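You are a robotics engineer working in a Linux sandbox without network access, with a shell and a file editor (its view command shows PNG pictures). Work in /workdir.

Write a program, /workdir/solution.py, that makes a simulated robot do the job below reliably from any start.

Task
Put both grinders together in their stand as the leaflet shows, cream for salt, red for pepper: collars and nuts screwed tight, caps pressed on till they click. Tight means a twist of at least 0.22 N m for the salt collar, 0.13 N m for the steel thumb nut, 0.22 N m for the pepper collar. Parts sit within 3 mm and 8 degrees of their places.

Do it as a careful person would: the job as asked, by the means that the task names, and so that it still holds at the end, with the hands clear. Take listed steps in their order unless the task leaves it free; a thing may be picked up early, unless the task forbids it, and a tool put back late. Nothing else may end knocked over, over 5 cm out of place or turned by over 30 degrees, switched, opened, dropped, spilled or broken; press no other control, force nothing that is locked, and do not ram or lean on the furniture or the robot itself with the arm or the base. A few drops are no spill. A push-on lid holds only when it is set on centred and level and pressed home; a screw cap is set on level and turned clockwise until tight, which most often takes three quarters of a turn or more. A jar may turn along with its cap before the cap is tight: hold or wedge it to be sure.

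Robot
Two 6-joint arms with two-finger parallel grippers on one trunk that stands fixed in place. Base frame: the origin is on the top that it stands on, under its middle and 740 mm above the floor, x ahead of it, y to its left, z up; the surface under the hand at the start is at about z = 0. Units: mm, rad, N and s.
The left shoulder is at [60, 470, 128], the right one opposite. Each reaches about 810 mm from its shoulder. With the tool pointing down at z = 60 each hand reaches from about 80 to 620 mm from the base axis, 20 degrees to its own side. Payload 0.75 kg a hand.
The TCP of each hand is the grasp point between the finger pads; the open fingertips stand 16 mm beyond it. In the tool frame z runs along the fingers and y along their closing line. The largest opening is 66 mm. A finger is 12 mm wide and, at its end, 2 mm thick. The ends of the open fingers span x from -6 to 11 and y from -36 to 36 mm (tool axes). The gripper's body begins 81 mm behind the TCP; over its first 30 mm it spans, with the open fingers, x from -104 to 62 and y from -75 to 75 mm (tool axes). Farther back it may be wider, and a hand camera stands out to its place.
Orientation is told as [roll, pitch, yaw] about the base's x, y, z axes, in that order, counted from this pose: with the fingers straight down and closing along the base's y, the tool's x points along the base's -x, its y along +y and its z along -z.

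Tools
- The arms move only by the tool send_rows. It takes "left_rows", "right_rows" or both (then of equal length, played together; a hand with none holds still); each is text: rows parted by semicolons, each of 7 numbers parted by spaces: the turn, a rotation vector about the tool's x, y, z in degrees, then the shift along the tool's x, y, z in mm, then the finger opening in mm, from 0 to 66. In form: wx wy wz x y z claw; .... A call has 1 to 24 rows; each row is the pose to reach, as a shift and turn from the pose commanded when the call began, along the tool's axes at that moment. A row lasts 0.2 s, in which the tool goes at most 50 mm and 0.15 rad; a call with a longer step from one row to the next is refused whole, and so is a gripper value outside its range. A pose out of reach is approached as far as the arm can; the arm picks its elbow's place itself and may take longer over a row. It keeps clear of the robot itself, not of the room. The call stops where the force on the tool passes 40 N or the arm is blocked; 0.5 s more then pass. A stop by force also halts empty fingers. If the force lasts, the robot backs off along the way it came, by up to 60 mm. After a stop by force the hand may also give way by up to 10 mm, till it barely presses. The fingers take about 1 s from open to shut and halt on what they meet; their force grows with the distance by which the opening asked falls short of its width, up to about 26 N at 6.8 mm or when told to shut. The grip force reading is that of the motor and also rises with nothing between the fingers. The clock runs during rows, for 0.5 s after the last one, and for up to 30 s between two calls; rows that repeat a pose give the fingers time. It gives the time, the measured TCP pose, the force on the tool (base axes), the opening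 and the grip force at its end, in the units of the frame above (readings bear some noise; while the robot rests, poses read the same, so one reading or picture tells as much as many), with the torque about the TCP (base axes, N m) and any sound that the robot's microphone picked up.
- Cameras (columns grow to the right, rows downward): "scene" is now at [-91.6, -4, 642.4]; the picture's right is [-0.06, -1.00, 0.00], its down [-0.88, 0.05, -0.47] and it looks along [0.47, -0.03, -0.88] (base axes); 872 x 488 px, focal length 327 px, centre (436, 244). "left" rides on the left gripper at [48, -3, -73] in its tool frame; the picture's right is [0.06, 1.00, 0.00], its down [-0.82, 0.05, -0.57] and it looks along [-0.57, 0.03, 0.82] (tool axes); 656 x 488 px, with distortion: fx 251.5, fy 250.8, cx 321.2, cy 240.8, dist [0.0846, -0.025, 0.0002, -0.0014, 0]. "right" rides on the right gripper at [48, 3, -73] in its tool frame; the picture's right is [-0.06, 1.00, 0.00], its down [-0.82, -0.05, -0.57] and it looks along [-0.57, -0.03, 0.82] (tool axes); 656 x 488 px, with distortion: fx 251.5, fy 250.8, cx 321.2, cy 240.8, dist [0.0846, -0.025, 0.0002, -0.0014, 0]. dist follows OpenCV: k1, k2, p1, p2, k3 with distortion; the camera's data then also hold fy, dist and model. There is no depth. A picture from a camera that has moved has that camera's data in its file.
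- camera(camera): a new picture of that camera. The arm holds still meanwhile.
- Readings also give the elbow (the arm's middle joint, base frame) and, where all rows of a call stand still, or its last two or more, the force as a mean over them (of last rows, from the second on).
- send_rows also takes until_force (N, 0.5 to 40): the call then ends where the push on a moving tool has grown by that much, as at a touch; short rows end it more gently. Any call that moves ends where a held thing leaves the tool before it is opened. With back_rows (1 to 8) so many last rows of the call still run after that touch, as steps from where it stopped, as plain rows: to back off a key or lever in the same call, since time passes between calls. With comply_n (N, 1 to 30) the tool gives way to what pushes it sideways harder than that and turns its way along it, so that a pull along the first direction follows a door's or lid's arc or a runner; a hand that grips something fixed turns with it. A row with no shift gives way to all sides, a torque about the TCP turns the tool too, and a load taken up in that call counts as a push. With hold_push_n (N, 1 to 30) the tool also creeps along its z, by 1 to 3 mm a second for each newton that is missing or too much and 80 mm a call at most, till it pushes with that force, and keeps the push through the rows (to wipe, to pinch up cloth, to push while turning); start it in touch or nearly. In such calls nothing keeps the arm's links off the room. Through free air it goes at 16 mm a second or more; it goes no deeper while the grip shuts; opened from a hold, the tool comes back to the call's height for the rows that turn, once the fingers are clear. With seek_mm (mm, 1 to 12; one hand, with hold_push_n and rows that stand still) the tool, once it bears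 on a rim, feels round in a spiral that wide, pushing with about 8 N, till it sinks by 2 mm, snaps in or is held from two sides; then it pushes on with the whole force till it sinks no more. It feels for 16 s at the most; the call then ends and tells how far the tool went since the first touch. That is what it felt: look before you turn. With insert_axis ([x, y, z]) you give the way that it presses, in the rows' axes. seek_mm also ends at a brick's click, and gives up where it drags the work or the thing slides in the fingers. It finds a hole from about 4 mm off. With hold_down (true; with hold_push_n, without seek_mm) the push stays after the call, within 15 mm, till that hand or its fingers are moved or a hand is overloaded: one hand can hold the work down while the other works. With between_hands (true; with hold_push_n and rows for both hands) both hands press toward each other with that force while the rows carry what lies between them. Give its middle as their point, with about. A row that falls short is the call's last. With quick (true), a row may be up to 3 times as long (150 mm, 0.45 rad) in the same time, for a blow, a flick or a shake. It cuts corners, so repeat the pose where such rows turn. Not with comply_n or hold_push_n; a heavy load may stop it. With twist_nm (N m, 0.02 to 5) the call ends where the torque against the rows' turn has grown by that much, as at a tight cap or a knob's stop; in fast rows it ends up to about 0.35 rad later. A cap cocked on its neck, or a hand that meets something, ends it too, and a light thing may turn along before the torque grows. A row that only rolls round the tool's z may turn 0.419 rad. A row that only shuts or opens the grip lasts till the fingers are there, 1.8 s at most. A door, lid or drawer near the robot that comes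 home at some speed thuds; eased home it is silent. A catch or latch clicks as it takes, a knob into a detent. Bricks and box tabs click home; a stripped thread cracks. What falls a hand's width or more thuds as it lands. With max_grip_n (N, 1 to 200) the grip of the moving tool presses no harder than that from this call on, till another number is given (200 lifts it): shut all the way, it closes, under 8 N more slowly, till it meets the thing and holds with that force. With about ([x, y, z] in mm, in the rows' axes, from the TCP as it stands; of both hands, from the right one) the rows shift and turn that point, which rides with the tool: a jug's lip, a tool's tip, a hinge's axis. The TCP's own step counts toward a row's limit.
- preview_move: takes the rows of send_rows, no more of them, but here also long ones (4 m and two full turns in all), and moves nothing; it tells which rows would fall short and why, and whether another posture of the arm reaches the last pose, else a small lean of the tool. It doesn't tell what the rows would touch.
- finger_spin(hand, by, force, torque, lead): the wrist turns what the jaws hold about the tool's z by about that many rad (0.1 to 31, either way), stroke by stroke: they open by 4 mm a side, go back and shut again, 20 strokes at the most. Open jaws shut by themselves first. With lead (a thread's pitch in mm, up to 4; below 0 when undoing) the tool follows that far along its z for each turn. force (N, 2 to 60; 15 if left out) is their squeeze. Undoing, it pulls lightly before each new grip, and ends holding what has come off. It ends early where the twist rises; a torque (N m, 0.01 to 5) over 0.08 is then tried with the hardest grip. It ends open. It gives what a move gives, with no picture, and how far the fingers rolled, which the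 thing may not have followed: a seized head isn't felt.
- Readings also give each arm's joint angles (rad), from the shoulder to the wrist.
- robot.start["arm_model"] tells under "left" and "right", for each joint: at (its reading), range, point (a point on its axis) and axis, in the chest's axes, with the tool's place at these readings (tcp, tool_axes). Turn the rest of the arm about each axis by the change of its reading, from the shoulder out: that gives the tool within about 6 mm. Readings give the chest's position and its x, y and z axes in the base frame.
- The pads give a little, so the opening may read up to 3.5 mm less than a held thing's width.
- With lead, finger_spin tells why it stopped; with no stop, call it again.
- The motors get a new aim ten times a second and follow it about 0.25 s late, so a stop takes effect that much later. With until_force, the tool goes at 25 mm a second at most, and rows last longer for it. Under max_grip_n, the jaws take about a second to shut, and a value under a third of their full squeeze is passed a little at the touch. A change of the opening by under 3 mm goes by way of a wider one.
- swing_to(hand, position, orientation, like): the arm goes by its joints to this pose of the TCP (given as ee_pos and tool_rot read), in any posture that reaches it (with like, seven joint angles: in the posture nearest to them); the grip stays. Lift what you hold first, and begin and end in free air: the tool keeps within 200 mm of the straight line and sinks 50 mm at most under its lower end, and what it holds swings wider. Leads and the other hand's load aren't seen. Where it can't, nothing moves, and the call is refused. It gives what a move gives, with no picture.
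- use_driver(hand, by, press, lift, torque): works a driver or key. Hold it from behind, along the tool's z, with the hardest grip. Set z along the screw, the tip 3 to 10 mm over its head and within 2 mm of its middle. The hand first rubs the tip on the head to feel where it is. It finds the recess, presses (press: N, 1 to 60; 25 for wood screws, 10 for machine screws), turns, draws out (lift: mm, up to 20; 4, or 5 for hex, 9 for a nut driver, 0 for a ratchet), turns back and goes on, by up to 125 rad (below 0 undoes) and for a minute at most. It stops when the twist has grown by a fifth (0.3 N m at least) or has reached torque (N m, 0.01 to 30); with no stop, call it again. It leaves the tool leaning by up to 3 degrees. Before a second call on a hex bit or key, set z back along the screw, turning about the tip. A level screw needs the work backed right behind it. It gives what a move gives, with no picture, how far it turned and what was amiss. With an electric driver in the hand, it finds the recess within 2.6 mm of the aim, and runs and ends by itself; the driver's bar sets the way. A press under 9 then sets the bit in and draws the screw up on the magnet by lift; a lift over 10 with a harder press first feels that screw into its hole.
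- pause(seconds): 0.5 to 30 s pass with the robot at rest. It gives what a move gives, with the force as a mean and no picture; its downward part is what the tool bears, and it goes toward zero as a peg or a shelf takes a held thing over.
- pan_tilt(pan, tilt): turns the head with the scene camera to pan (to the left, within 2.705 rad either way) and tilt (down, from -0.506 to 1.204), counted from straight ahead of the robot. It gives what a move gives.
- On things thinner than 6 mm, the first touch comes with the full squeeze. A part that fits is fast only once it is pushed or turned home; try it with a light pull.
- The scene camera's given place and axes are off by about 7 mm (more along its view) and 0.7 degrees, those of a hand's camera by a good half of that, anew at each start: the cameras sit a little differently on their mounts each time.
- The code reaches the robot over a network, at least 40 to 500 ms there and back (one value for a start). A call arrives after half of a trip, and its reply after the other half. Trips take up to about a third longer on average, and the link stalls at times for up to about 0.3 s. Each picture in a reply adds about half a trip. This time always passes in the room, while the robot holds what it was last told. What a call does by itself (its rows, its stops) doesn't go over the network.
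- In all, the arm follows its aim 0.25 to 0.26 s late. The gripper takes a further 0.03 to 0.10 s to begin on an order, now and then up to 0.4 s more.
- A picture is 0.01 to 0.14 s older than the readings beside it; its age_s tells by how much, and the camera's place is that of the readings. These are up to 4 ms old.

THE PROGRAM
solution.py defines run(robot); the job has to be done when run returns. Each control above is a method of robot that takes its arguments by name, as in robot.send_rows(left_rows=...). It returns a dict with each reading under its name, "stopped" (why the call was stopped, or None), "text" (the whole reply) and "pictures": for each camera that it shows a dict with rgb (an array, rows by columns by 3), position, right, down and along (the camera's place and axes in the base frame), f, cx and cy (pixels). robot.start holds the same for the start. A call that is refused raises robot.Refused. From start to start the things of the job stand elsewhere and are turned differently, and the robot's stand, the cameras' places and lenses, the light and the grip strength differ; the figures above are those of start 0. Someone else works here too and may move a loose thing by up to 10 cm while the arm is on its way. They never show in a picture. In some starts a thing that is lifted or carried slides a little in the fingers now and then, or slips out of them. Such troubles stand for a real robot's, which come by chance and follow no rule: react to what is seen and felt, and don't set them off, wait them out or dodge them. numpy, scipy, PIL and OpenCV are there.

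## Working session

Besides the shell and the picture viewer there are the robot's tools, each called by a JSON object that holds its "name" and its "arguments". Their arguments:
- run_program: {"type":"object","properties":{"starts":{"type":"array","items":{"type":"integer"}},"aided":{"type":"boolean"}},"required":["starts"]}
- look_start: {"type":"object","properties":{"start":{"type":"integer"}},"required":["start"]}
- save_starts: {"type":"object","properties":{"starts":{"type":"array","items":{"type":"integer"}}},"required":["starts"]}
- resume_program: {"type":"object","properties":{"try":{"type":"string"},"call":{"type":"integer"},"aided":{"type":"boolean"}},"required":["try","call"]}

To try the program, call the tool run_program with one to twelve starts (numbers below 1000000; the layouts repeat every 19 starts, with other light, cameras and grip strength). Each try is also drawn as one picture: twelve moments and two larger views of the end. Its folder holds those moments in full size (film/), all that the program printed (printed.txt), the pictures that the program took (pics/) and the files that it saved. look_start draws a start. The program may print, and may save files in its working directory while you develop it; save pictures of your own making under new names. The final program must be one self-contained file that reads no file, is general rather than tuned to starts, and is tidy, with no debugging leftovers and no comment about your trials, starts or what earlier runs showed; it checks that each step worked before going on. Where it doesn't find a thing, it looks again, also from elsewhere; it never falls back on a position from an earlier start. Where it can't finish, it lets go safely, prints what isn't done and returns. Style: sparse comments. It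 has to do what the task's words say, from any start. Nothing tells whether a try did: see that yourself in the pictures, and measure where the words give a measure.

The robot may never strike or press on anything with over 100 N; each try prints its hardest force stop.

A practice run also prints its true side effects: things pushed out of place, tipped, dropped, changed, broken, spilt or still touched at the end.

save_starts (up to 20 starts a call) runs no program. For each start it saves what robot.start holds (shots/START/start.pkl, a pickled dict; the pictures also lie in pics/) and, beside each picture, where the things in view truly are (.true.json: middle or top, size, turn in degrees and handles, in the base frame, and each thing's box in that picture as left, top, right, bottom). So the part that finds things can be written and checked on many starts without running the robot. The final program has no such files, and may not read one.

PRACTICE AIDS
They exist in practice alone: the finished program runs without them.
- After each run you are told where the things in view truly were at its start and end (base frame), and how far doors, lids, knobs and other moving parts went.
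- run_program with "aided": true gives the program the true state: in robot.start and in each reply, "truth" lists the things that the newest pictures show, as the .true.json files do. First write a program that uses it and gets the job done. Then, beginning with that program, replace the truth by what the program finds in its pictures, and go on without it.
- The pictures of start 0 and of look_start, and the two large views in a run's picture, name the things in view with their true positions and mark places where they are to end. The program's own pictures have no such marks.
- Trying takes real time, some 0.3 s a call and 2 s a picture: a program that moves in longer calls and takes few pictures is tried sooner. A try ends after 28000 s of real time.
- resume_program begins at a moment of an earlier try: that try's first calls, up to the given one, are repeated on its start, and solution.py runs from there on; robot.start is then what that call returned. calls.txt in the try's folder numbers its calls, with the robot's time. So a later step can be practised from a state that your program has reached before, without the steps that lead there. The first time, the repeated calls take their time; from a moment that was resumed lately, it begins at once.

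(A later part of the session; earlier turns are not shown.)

View /workdir/pics/a.png

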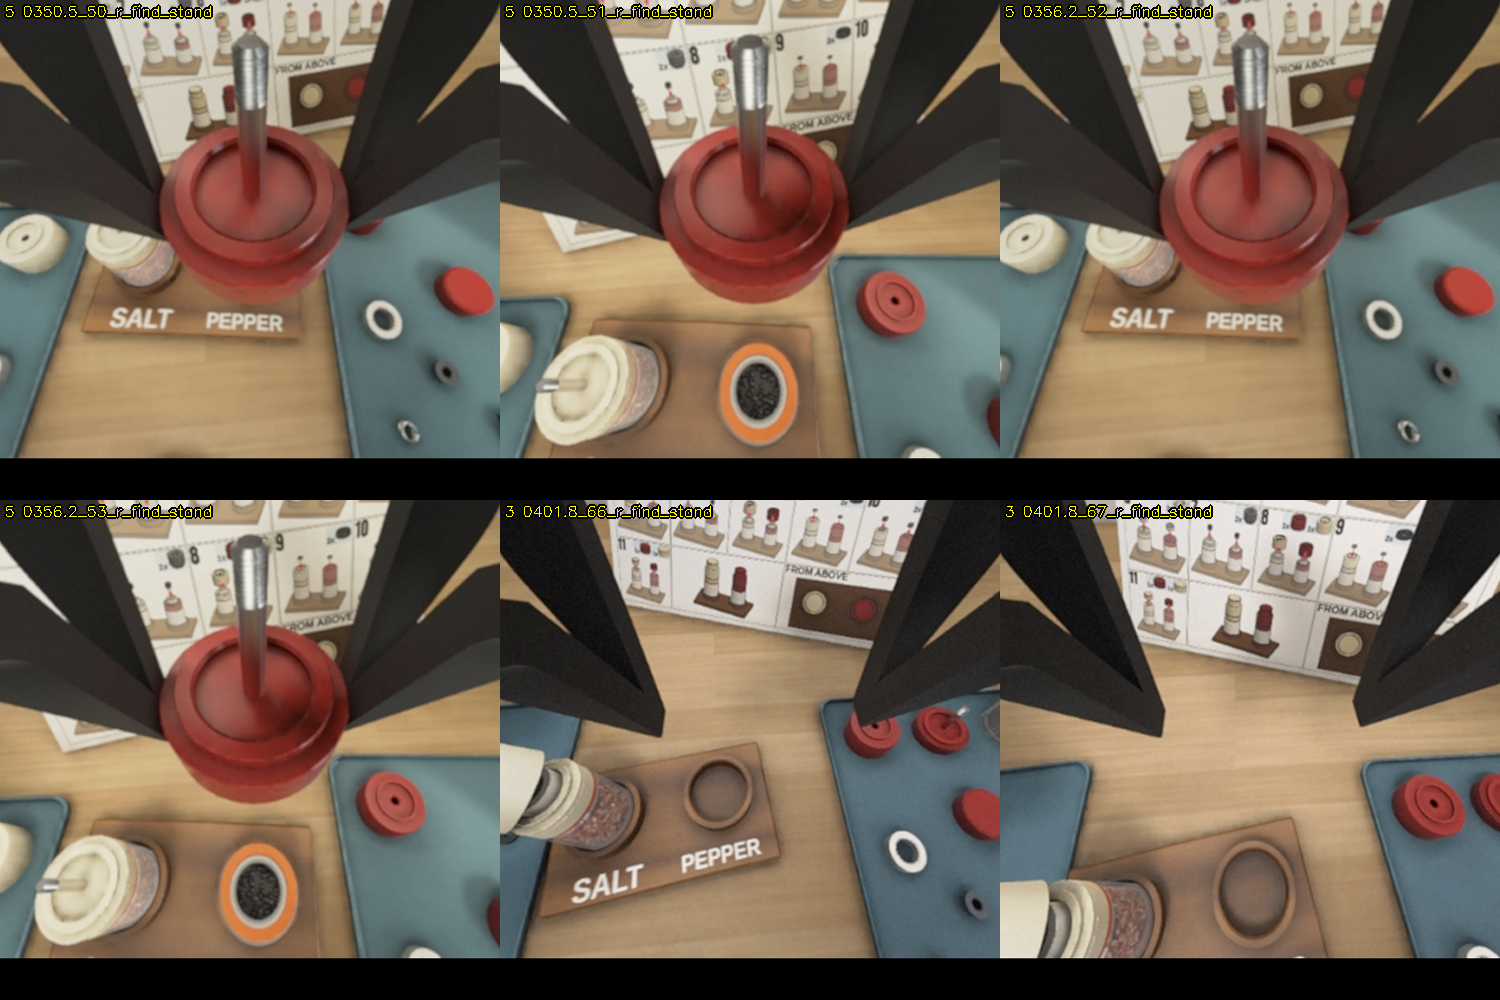

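```bash
cd /workdir; cat > dev/st.py <<'E'
import sys,glob,re,collections,numpy as np
np.set_printoptions(precision=2,suppress=True,linewidth=220)
D=collections.defaultdict(list)
for r in sys.argv[1:]:
  for f in sorted(glob.glob(f'/workdir/runs/{r}*/notes.txt')):
    kind=None
    for l in open(f):
        w=l.split()
        if len(w)<2: continue
        n=[float(x) for x in re.findall(r'-?\d+\.?\d*',l)]
        if w[1]=='pick': kind=w[3]; D['over',kind].append(n[7]); npeck=0
        if w[1]=='inspect': D[w[2],kind].append(n[-1]); D['held',kind].append(n[-5])
        if w[1]=='gripped': D['width',kind].append(n[1])
        if w[1]=='peck': D['peck',kind].append(n[3])
        if w[1]=='measure':
            D['score',w[3]].append(n[6]); D['group',w[3]].append(n[7])
            if w[3] not in('collar','nut'): D['level',w[3]].append(n[3])
O=['jar','seal','collar','spring','ring','cone','head','washer','nut','cap']
for key in ('over','width','held','far','near','peck','score','group','level'):
    print('==',key)
    for k in O:
        v=np.array(D.get((key,k),[]))
        if len(v): print(f'  {k:7s} n={len(v):3d}',np.sort(v)[:5],np.median(v).round(2),np.sort(v)[-3:]) if key!='peck' else print(f'  {k:7s}',' '.join(f'{x:.1f}' for x in np.sort(v)))
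E
python3 dev/st.py 017
```

```text
== over
  jar     n= 11 [0.46 0.51 0.52 0.53 0.55] 0.57 [0.67 0.76 0.78]
  seal    n= 11 [0.83 0.87 0.87 0.88 0.89] 0.89 [0.9  0.92 0.93]
  collar  n= 11 [0.7  0.74 0.77 0.78 0.78] 0.79 [0.8  0.82 0.83]
  spring  n=  9 [0.43 0.5  0.52 0.55 0.55] 0.55 [0.58 0.63 0.63]
  ring    n=  9 [0.8  0.8  0.82 0.84 0.84] 0.84 [0.86 0.87 0.88]
  cone    n=  9 [0.73 0.76 0.76 0.77 0.78] 0.78 [0.79 0.82 0.84]
  head    n= 10 [-0.04  0.75  0.77  0.77  0.77] 0.77 [0.81 0.84 0.85]
  washer  n= 11 [0.64 0.67 0.68 0.69 0.69] 0.7 [0.74 0.74 0.75]
  nut     n= 13 [0.1  0.5  0.52 0.57 0.6 ] 0.62 [0.68 0.68 0.68]
== width
  jar     n= 11 [50.9 51.  51.  51.  51. ] 51.0 [51.2 51.2 51.3]
  seal    n= 11 [46.2 46.4 46.4 46.5 47.6] 47.7 [47.8 47.8 48. ]
  collar  n= 11 [49.5 49.6 49.6 49.7 49.8] 49.8 [49.9 49.9 50. ]
  spring  n=  9 [10.3 10.4 10.4 10.5 10.5] 10.5 [10.6 10.6 11. ]
  ring    n=  9 [28.1 28.1 28.1 28.2 28.2] 28.2 [28.2 28.2 28.3]
  cone    n=  9 [15.  15.  15.1 15.1 15.2] 15.2 [15.2 15.2 15.4]
  head    n=  9 [49.1 49.1 49.2 49.2 49.3] 49.3 [49.3 49.5 49.6]
  washer  n= 11 [15.6 15.6 15.6 15.8 15.8] 15.8 [15.9 15.9 15.9]
  nut     n= 12 [19.  19.2 19.2 19.2 19.2] 19.45 [19.7 19.8 19.8]
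== held
  jar     n= 24 [0.5  0.55 0.56 0.57 0.57] 0.6 [0.75 0.8  0.81]
  seal    n= 25 [0.57 0.6  0.67 0.69 0.7 ] 0.75 [0.8  0.81 0.85]
  collar  n= 26 [0.36 0.37 0.4  0.49 0.53] 0.62 [0.68 0.7  0.71]
  spring  n= 18 [0. 0. 0. 0. 0.] 0.0 [0. 0. 0.]
  ring    n= 19 [0.64 0.66 0.68 0.72 0.74] 0.77 [0.82 0.83 0.85]
  cone    n= 20 [0.55 0.55 0.56 0.56 0.56] 0.57 [0.66 0.66 0.67]
  head    n= 19 [0.62 0.63 0.63 0.64 0.64] 0.66 [0.71 0.72 0.74]
  washer  n= 60 [0.32 0.35 0.35 0.35 0.36] 0.59 [0.71 0.73 0.73]
  nut     n= 24 [0.46 0.47 0.49 0.51 0.51] 0.59 [0.62 0.72 0.78]
== far
  jar     n= 11 [0.49 0.51 0.52 0.6  0.65] 0.65 [0.66 0.67 0.69]
  seal    n= 11 [0.5  0.55 0.57 0.57 0.6 ] 0.61 [0.66 0.67 0.71]
  collar  n= 11 [0.51 0.53 0.53 0.59 0.61] 0.62 [0.66 0.7  0.7 ]
  spring  n=  9 [0.65 0.67 0.68 0.71 0.72] 0.72 [0.78 0.81 0.84]
  ring    n=  9 [0.65 0.66 0.68 0.69 0.71] 0.71 [0.78 0.79 0.8 ]
  cone    n=  9 [0.57 0.58 0.6  0.6  0.6 ] 0.6 [0.69 0.69 0.72]
  head    n=  9 [0.64 0.65 0.65 0.65 0.66] 0.66 [0.71 0.72 0.74]
  washer  n= 11 [0.51 0.52 0.53 0.55 0.56] 0.57 [0.6  0.6  0.67]
  nut     n=  9 [0.21 0.22 0.22 0.58 0.58] 0.58 [0.59 0.62 0.67]
== near
  jar     n= 13 [0.28 0.32 0.33 0.37 0.38] 0.39 [0.47 0.49 0.5 ]
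  seal    n= 14 [0.44 0.46 0.47 0.5  0.59] 0.61 [0.64 0.64 0.72]
  collar  n= 15 [0.37 0.45 0.48 0.48 0.5 ] 0.52 [0.7  0.76 0.76]
  spring  n=  9 [0.67 0.7  0.71 0.71 0.73] 0.73 [0.77 0.84 0.85]
  ring    n= 10 [0.59 0.62 0.67 0.69 0.69] 0.69 [0.69 0.71 0.72]
  cone    n= 11 [0.58 0.59 0.61 0.62 0.63] 0.65 [0.7  0.73 0.74]
  head    n= 10 [0.51 0.57 0.6  0.61 0.62] 0.66 [0.71 0.72 0.79]
  washer  n= 49 [0.35 0.38 0.42 0.43 0.44] 0.54 [0.63 0.65 0.65]
  nut     n= 15 [0.47 0.48 0.49 0.53 0.54] 0.57 [0.61 0.62 0.62]
== peck
  jar     -0.6 -0.6 -0.5 -0.3 -0.1 0.0 -0.0 0.1 0.5 0.5 0.6 14.7 16.5
  seal    61.8 61.9 62.3 62.3 62.5 62.7 62.8 63.0 64.0 64.1 64.3 76.2 76.8 78.3
  collar  71.7 72.2 72.7 72.7 72.7 73.0 73.0 73.4 73.4 73.6 73.6 75.1 75.6 76.3 76.4
  spring  81.3 82.2 82.3 82.3 82.6 82.7 83.0 83.2 83.3
  ring    82.3 82.5 82.7 82.8 82.9 82.9 83.0 83.2 83.4 85.4
  cone    91.2 92.3 92.4 92.5 92.9 93.1 93.2 93.3 93.4 123.6 125.4
  head    81.9 82.2 82.6 82.6 82.8 83.0 83.1 83.3 83.4 86.2
  washer  112.1 113.4 113.4 113.9 114.0 114.4 114.7 114.8 116.2 116.5 116.7 116.8 116.9 117.0 117.0 117.1 117.1 117.1 117.1 117.6 117.8 118.0 118.0 118.0 118.0 118.1 118.2 118.6 118.7 118.7 119.1 119.2 121.2 123.5 123.7 124.0 124.8 125.3 125.4 125.4 126.4 126.8 127.6 127.9 129.0 129.1 129.6 129.8 130.5
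  nut     123.0 123.4 123.7 124.1 124.1 124.2 124.3 124.3 124.3 124.5 124.8 125.0 125.0 126.7 126.8
== score
  jar     n= 11 [0.44 0.44 0.46 0.49 0.5 ] 0.57 [0.63 0.64 0.7 ]
  seal    n= 11 [0.65 0.73 0.73 0.78 0.79] 0.8 [0.83 0.88 0.88]
  collar  n= 71 [0.38 0.51 0.52 0.53 0.53] 0.63 [0.73 0.77 0.79]
  spring  n=  9 [0.43 0.45 0.49 0.51 0.51] 0.51 [0.54 0.6  0.62]
  ring    n=  9 [0.61 0.63 0.64 0.65 0.69] 0.69 [0.83 0.85 0.87]
  cone    n=  9 [0.55 0.58 0.62 0.63 0.64] 0.64 [0.66 0.67 0.7 ]
  head    n=  9 [0.63 0.64 0.67 0.67 0.68] 0.68 [0.71 0.73 0.8 ]
  washer  n=  9 [0.33 0.34 0.36 0.6  0.62] 0.62 [0.69 0.69 0.76]
  nut     n= 72 [0.46 0.53 0.54 0.55 0.56] 0.64 [0.73 0.74 0.78]
== group
  jar     n= 11 [0.35 0.41 0.43 0.45 0.45] 0.45 [0.55 0.55 0.59]
  seal    n= 11 [0.47 0.48 0.49 0.52 0.54] 0.54 [0.6  0.62 0.71]
  collar  n= 71 [0.34 0.39 0.45 0.45 0.46] 0.58 [0.68 0.68 0.74]
  spring  n=  9 [0.6  0.61 0.66 0.67 0.67] 0.67 [0.72 0.76 0.77]
  ring    n=  9 [0.5  0.62 0.62 0.62 0.63] 0.63 [0.68 0.69 0.71]
  cone    n=  9 [0.58 0.58 0.59 0.61 0.61] 0.61 [0.66 0.68 0.69]
  head    n=  9 [0.55 0.55 0.57 0.57 0.58] 0.58 [0.61 0.61 0.64]
  washer  n=  9 [0.18 0.2  0.28 0.45 0.59] 0.59 [0.61 0.66 0.68]
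  nut     n= 72 [0.36 0.4  0.4  0.4  0.42] 0.52 [0.6  0.6  0.64]
== level
  jar     n= 11 [-5.4 -0.7 -0.7 -0.6 -0.4] -0.3 [-0.   0.3  0.4]
  seal    n= 11 [61.8 62.  62.2 62.3 62.4] 62.5 [62.8 62.8 62.9]
  spring  n=  9 [79.4 80.  80.5 81.3 81.7] 81.7 [82.5 83.  83.1]
  ring    n=  9 [81.7 81.9 82.3 82.7 83. ] 83.0 [83.3 83.4 83.6]
  cone    n=  9 [92.6 92.7 92.9 93.  93.3] 93.3 [93.7 93.9 94.1]
  head    n=  9 [82.3 82.5 82.5 82.5 82.9] 82.9 [83.1 83.1 83.2]
  washer  n=  9 [113.5 113.8 113.9 114.3 114.3] 114.3 [123.9 124.2 124.5]
```

```bash
cd /workdir; for f in runs/017*/notes.txt; do echo == $f; grep -v "  go" $f | awk '/pick .* nut/{on=1} on' | grep -E "inspect near|peck|foot|measure|turn " | awk '/turn /{n++} n<3' | cut -c1-150; done 2>/dev/null | grep -v "^$" | head -120
```

```text
== runs/017_start0/notes.txt
532 inspect near 19.20 in hand [-0.3  0.3 20.7] ax[-1.3  1.6] 0.49 target [ 0.0 -0.2  0.1] 0.59
537    foot [  1.1  -2.0 125.5] for 123 F 1.70
538    foot [  1.3  -2.2 125.0] for 119 F 10.00
538 peck nut [  1.3  -2.2 125.0] rest 122.50
539 inspect near 19.20 in hand [ 0.2  0.1 19.8] ax[-1.8  2.4] 0.59 target [0.0 0.3 0.2] 0.57
543    foot [ -0.6  -0.6 123.9] for 121.98 F 1.10
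544    foot [ -0.3  -1.9 123.7] for 117.98 F 8.30
544 peck nut [ -0.3  -1.9 123.7] rest 122.50
549 turn 1.44 [ -0.0   0.6 123.5] F [ 0.9  0.4 -0.6] T [ 1.0 -3.0 -1.0] 19.20 True
554 measure salt nut [ -0.7  -0.4 123.5] ax[2.6 1.9] 0.54 group 0.52 [-0.8  2.4  0.0] seat 118
565 turn 4.33 [ -0.1   0.7 123.4] F [-0.8 -0.2  1.4] T [-7.0  2.0 -3.0] 19.80 True
569 measure salt nut [ -0.6   0.1 123.7] ax[ 0.7 -0.7] 0.63 group 0.49 [0.0 0.0 0.8] seat 118
== runs/017_start1/notes.txt
361 inspect near 19.10 in hand [ 1.1 -0.5 18.7] ax[-2.6 -0.8] 0.60 target [-0.4  0.0  0.0] 0.58
365    foot [ -0.4  -1.4 124.1] for 123 F 1.90
366    foot [  0.2  -1.4 124.2] for 119 F 7.50
366 peck nut [  0.2  -1.4 124.2] rest 122.50
370 turn 1.45 [ -0.6   2.9 123.8] F [-1.5  1.4  4.5] T [-8.0 -3.0  1.0] 19.10 True
375 measure salt nut [  0.0   0.0 124.0] ax[-0.2 -0.2] 0.71 group 0.54 [-0.8 -1.6  0.0] seat 118
385 turn 4.34 [  0.8   5.4 123.8] F [-0.6  0.7  3.1] T [-7.0 -2.0  4.0] 19.80 True
389 measure salt nut [  0.0  -0.1 123.4] ax[-0.5 -0.1] 0.70 group 0.58 [-0.8  0.8 -0.8] seat 118
== runs/017_start10/notes.txt
443    foot [0.6 0.2 3.1] for 2 F 0.00
444    foot [ 0.1 -0.1 -0.8] for -1 F 6.00
458 inspect near 19.70 in hand [ 1.6 -0.3 17.8] ax[-2.6 -1.6] 0.59 target [-0.5 -0.0  0.2] 0.58
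461    foot [ -0.6   1.0 125.0] for 123 F 5.40
462    foot [ -0.4   1.2 125.0] for 119 F 9.10
462 peck nut [ -0.4   1.2 125.0] rest 122.50
462 inspect near 19.90 in hand [ 1.7 -0.2 17.9] ax[-3.7 -2.1] 0.56 target [-0.5 -0.7  0.1] 0.48
464    foot [  1.0   0.6 127.1] for 122.04 F 4.70
465    foot [  1.6   2.0 126.7] for 118.04 F 15.00
465 peck nut [  1.6   2.0 126.7] rest 122.50
466 inspect near 19.90 in hand [ 1.6 -0.0 17.8] ax[-4.1 -2.4] 0.62 target [ 1.8 -2.7  0.3] 0.56
470    foot [  0.4   0.8 124.6] for 123 F 3.90
471    foot [  0.4   1.3 124.1] for 119 F 11.30
471 peck nut [  0.4   1.3 124.1] rest 122.50
476 turn 1.45 [  0.7  -0.9 122.1] F [-1.4 -2.5 10.2] T [-12.0  24.0   3.0] 20.20 True
480 measure pepper nut [ -0.0   0.2 124.1] ax[ 3.1 -0.0] 0.64 group 0.45 [ 0.0 -2.4  0.8] seat 118
489 turn 4.34 [ -0.1   1.9 123.4] F [ 0.7 -1.2  2.6] T [-6.0  9.0 -1.0] 18.90 True
493 measure pepper nut [  0.2  -0.0 123.6] ax[-1.8  0.2] 0.62 group 0.47 [ 0.0  1.6 -0.8] seat 118
== runs/017_start11/notes.txt
== runs/017_start12/notes.txt
== runs/017_start17/notes.txt
456 inspect near 19.80 in hand [ 0.8  0.0 19.7] ax[1.4 0.2] 0.72 target [-0.5  0.1  0.2] 0.62
459    foot [  0.4   0.0 123.0] for 123 F 3.10
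460    foot [  0.4  -0.3 123.0] for 119 F 6.30
460 peck nut [  0.4  -0.3 123.0] rest 122.50
463 turn 1.45 [  1.7   0.7 122.7] F [-2.7  3.0  4.4] T [-10.0  -8.0  -1.0] 19.80 True
467 measure salt nut [  0.1   0.2 123.5] ax[-0.2 -0.5] 0.78 group 0.60 [0.0 0.0 0.8] seat 118
478 turn 4.35 [ -2.2  -1.1 123.4] F [ 1.0 -0.4  5.2] T [16.0  6.0  2.0] 18.90 True
483 measure salt nut [  0.1   0.1 122.7] ax[-1.3  0.7] 0.67 group 0.56 [ 0.0 -0.8 -0.8] seat 118
== runs/017_start2/notes.txt
== runs/017_start3/notes.txt
415    foot [1.1 1.0 2.2] for 2 F -0.70
416    foot [ 1.0  0.3 -0.1] for -1 F 6.10
447    foot [0.6 0.8 1.9] for 2 F -0.30
448    foot [0.7 0.6 0.2] for -1 F 10.90
== runs/017_start4/notes.txt
392    foot [ 0.2 -0.4  1.6] for 2 F 0.00
393    foot [ 0.0 -0.2  1.0] for -1 F 8.70
408 inspect near 19.00 in hand [ 0.6 -0.2 18.7] ax[-2.3 -0.9] 0.55 target [-0.1  0.2  0.0] 0.62
410    foot [ -0.4   0.6 123.4] for 123 F 2.80
410    foot [ -0.3   0.9 123.4] for 119 F 7.90
410 peck nut [ -0.3   0.9 123.4] rest 122.50
416 turn 1.45 [  0.8   0.7 122.8] F [-1.0 -3.3  8.6] T [-12.0  10.0   1.0] 19.00 True
420 measure pepper nut [  0.1  -0.2 123.4] ax[0.6 4.0] 0.56 group 0.47 [ 0.8 -1.6  0.0] seat 118
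431 turn 4.34 [  1.3   1.5 122.7] F [ 0.7  1.0 -0.1] T [ 9.0 -8.0  3.0] 19.70 True
436 measure pepper nut [  0.2  -0.3 123.1] ax[-1.2  3.0] 0.62 group 0.50 [ 0.8  1.6 -0.8] seat 118
== runs/017_start6/notes.txt
== runs/017_start7/notes.txt
416    foot [ 0.1 -0.2  1.6] for 2 F -0.70
416    foot [ 0.1  0.1 -0.5] for -1 F -1.10
417    foot [ 0.1  0.2 -0.8] for -4 F 12.70
430 inspect near 19.00 in hand [ 0.9 -0.2 17.8] ax[-0.7 -0.3] 0.60 target [-0.3  0.2  0.0] 0.61
432    foot [ -1.0  -0.7 124.6] for 123 F 4.40
433    foot [ -1.0  -0.7 124.5] for 119 F 9.10
433 peck nut [ -1.0  -0.7 124.5] rest 122.50
434 inspect near 19.00 in hand [ 1.0 -0.0 17.8] ax[-0.8 -0.2] 0.60 target [-0.1 -0.9  0.3] 0.55
435    foot [ -0.3   0.7 124.8] for 121.52 F 7.10
435 peck nut [ -0.3   0.7 124.8] rest 122.50
435 inspect near 19.00 in hand [ 1.0  0.0 17.8] ax[-0.8  0.1] 0.59 target [ 0.3  0.3 -0.0] 0.49
436    foot [ -0.9  -0.2 124.3] for 121.79 F 9.50
436 peck nut [ -0.9  -0.2 124.3] rest 122.50
437 inspect near 19.00 in hand [ 1.0 -0.0 17.8] ax[-0.8  0.3] 0.60 target [-0.2 -0.1  0.3] 0.53
440    foot [ -1.4   0.3 124.4] for 121.29 F 5.90
441    foot [ -1.4   0.3 124.3] for 117.29 F 12.80
441 peck nut [ -1.4   0.3 124.3] rest 122.50
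442 inspect near 19.00 in hand [ 0.9 -0.0 17.8] ax[-0.7  0.5] 0.62 target [ 1.3 -0.2  0.3] 0.54
445    foot [  0.9   1.3 126.8] for 121.27 F 9.80
445 peck nut [  0.9   1.3 126.8] rest 122.50
446 inspect near 19.00 in hand [ 0.8 -0.1 18.0] ax[-0.6  0.6] 0.61 target [-1.3 -1.2 -0.0] 0.58
449    foot [  0.2  -0.9 124.4] for 123 F 1.90
450    foot [  0.2  -0.6 124.3] for 119 F 9.60
450 peck nut [  0.2  -0.6 124.3] rest 122.50
451 inspect near 19.00 in hand [ 0.8 -0.1 17.9] ax[-0.6  0.8] 0.60 target [-0.1 -0.5 -0.1] 0.47
454    foot [ -2.3   1.0 124.4] for 121.33 F 5.30
455    foot [ -2.1   1.3 124.1] for 117.33 F 16.00
455 peck nut [ -2.1   1.3 124.1] rest 122.50
460 turn 1.44 [ -2.0   0.1 123.8] F [-1.0 -2.3 10.5] T [ 21.0 -16.0   4.0] 19.00 True
464 measure pepper nut [  0.0  -0.3 123.7] ax[-1.3  0.4] 0.61 group 0.53 [-1.6 -0.8 -1.6] seat 118
474 turn 4.33 [ -0.6   1.2 122.7] F [ 0.5 -0.4  8.1] T [ 2.0 10.0  2.0] 19.80 True
478 measure pepper nut [  0.1  -0.1 123.3] ax[-1.1  0.0] 0.63 group 0.55 [ 0.0  0.8 -0.8] seat 118
== runs/017_start8/notes.txt
```

```bash
cd /workdir; cat dev/s1.py; grep -v "  go" runs/017_start6/notes.txt | cut -c1-200 | head -40; grep -h "sound\|SOUND" runs/017*/notes.txt | cut -c1-300 | head -5; grep -h STOP runs/017*/notes.txt | cut -c1-130 | sed 's/row [0-9]*//' | cut -d' ' -f2-14 | sort | uniq -c
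```

```text
import sys,glob; sys.path.insert(0,'/workdir/dev')
from sn import *
import a_vision as A
run='runs/'+sys.argv[1]; side=sys.argv[2]
L=[load(f) for f in sorted(glob.glob(f'{run}/snap/*_{side}_survey.pkl'))]
V=[v for v,_,_ in L if abs(v.eye[1])>130]; O=L[0][1]
b=Body('spring','grey'); lo,hi=((0,20),(350,440)) if side=='l' else ((0,-440),(350,-20))
t=time.time(); F=search(V,b,lo,hi,[4,11],O,count=12); print(time.time()-t)
for s,f in F: print(round(s,2),f.at)
at=[float(x) for x in sys.argv[3:5]]+[4]
s,sc,_=sight(V,b.copy(at),8,1); print('true',s.at,sc,[round(fit([v],[s],(1,1,1))[1],2) for v in V],[match([v],[s],np.zeros((1,3)),pitch=5).round(2) for v in V])
sheet([tile(v,[s],size=350,dots=False) for v in V]+[tile(v,[s],size=350) for v in V],'pics/a.png',len(V),['']*8)
2 mount [ 3.9  5.6  0.2 -0.0  0.0 -0.0] 1.00
4 mount [-0.2 -1.4 -1.4  0.0  0.0 -0.0] 0.97
49 calibration 26 5 [1.7 1.1 0.9 0.7 0.6 0.4 0.3] [ 0.3 -0.1 -0.1  0.4 -1.0 -0.3]
49 calibration 31 6 [1.3 0.9 0.8 0.6 0.5 0.3 0.3 0.3] [-1.9 -0.9 -0.1  4.9  0.4 -1.9]
49 spring [ 56.1 157.1   4.1] 0.63
49 cone [ 94.9 194.5   3.6] 0.85
49 washer [ 60.0 236.0  10.2] 0.69
49 nut [ 64.3 313.8   4.0] 0.68
49 jar [ 230.7 -349.5    4.5] 0.51
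49 spring [ 97.7 -52.4  12.3] 0.44
49 cone [  80.6 -234.9    3.5] 0.88
49 washer [  44.3 -275.4   10.2] 0.60
49 nut [  46.2 -352.8    4.4] 0.73
78 CK survey
88 find jar [(np.float64(0.25), array([245.2, 228.2,   9.7])), (np.float64(0.2), array([54.0, 37.8, -0.7])), (np.float64(0.16), array([ 64.9, 394.6,  -2.6])), (np.float64(0.13), array([126.9, 416.3,  
88 MISHAP the jar cannot be found
100 find jar [(np.float64(0.25), array([54.0, 91.5,  1.6])), (np.float64(0.23), array([245.5, 225.0,  10.4])), (np.float64(0.15), array([ 64.4, 394.3,  -0.8])), (np.float64(0.15), array([148.9, 439.3,
100 MISHAP the jar cannot be found
112 find jar [(np.float64(0.23), array([245.7, 224.8,   9.6])), (np.float64(0.19), array([54.5, 92.1, 10.2])), (np.float64(0.14), array([ 64.8, 393.8,   0.1])), (np.float64(0.13), array([148.6, 437.0,
112 MISHAP the jar cannot be found
382 SOUND ['heard: thud']
      4 STOP stopped in  (left hand): the force on the tool passed its
     10 STOP stopped in  (left hand): the torque grew by the amount asked;
      5 STOP stopped in  (right hand): the force on the tool passed its
     10 STOP stopped in  (right hand): the torque grew by the amount asked;
```

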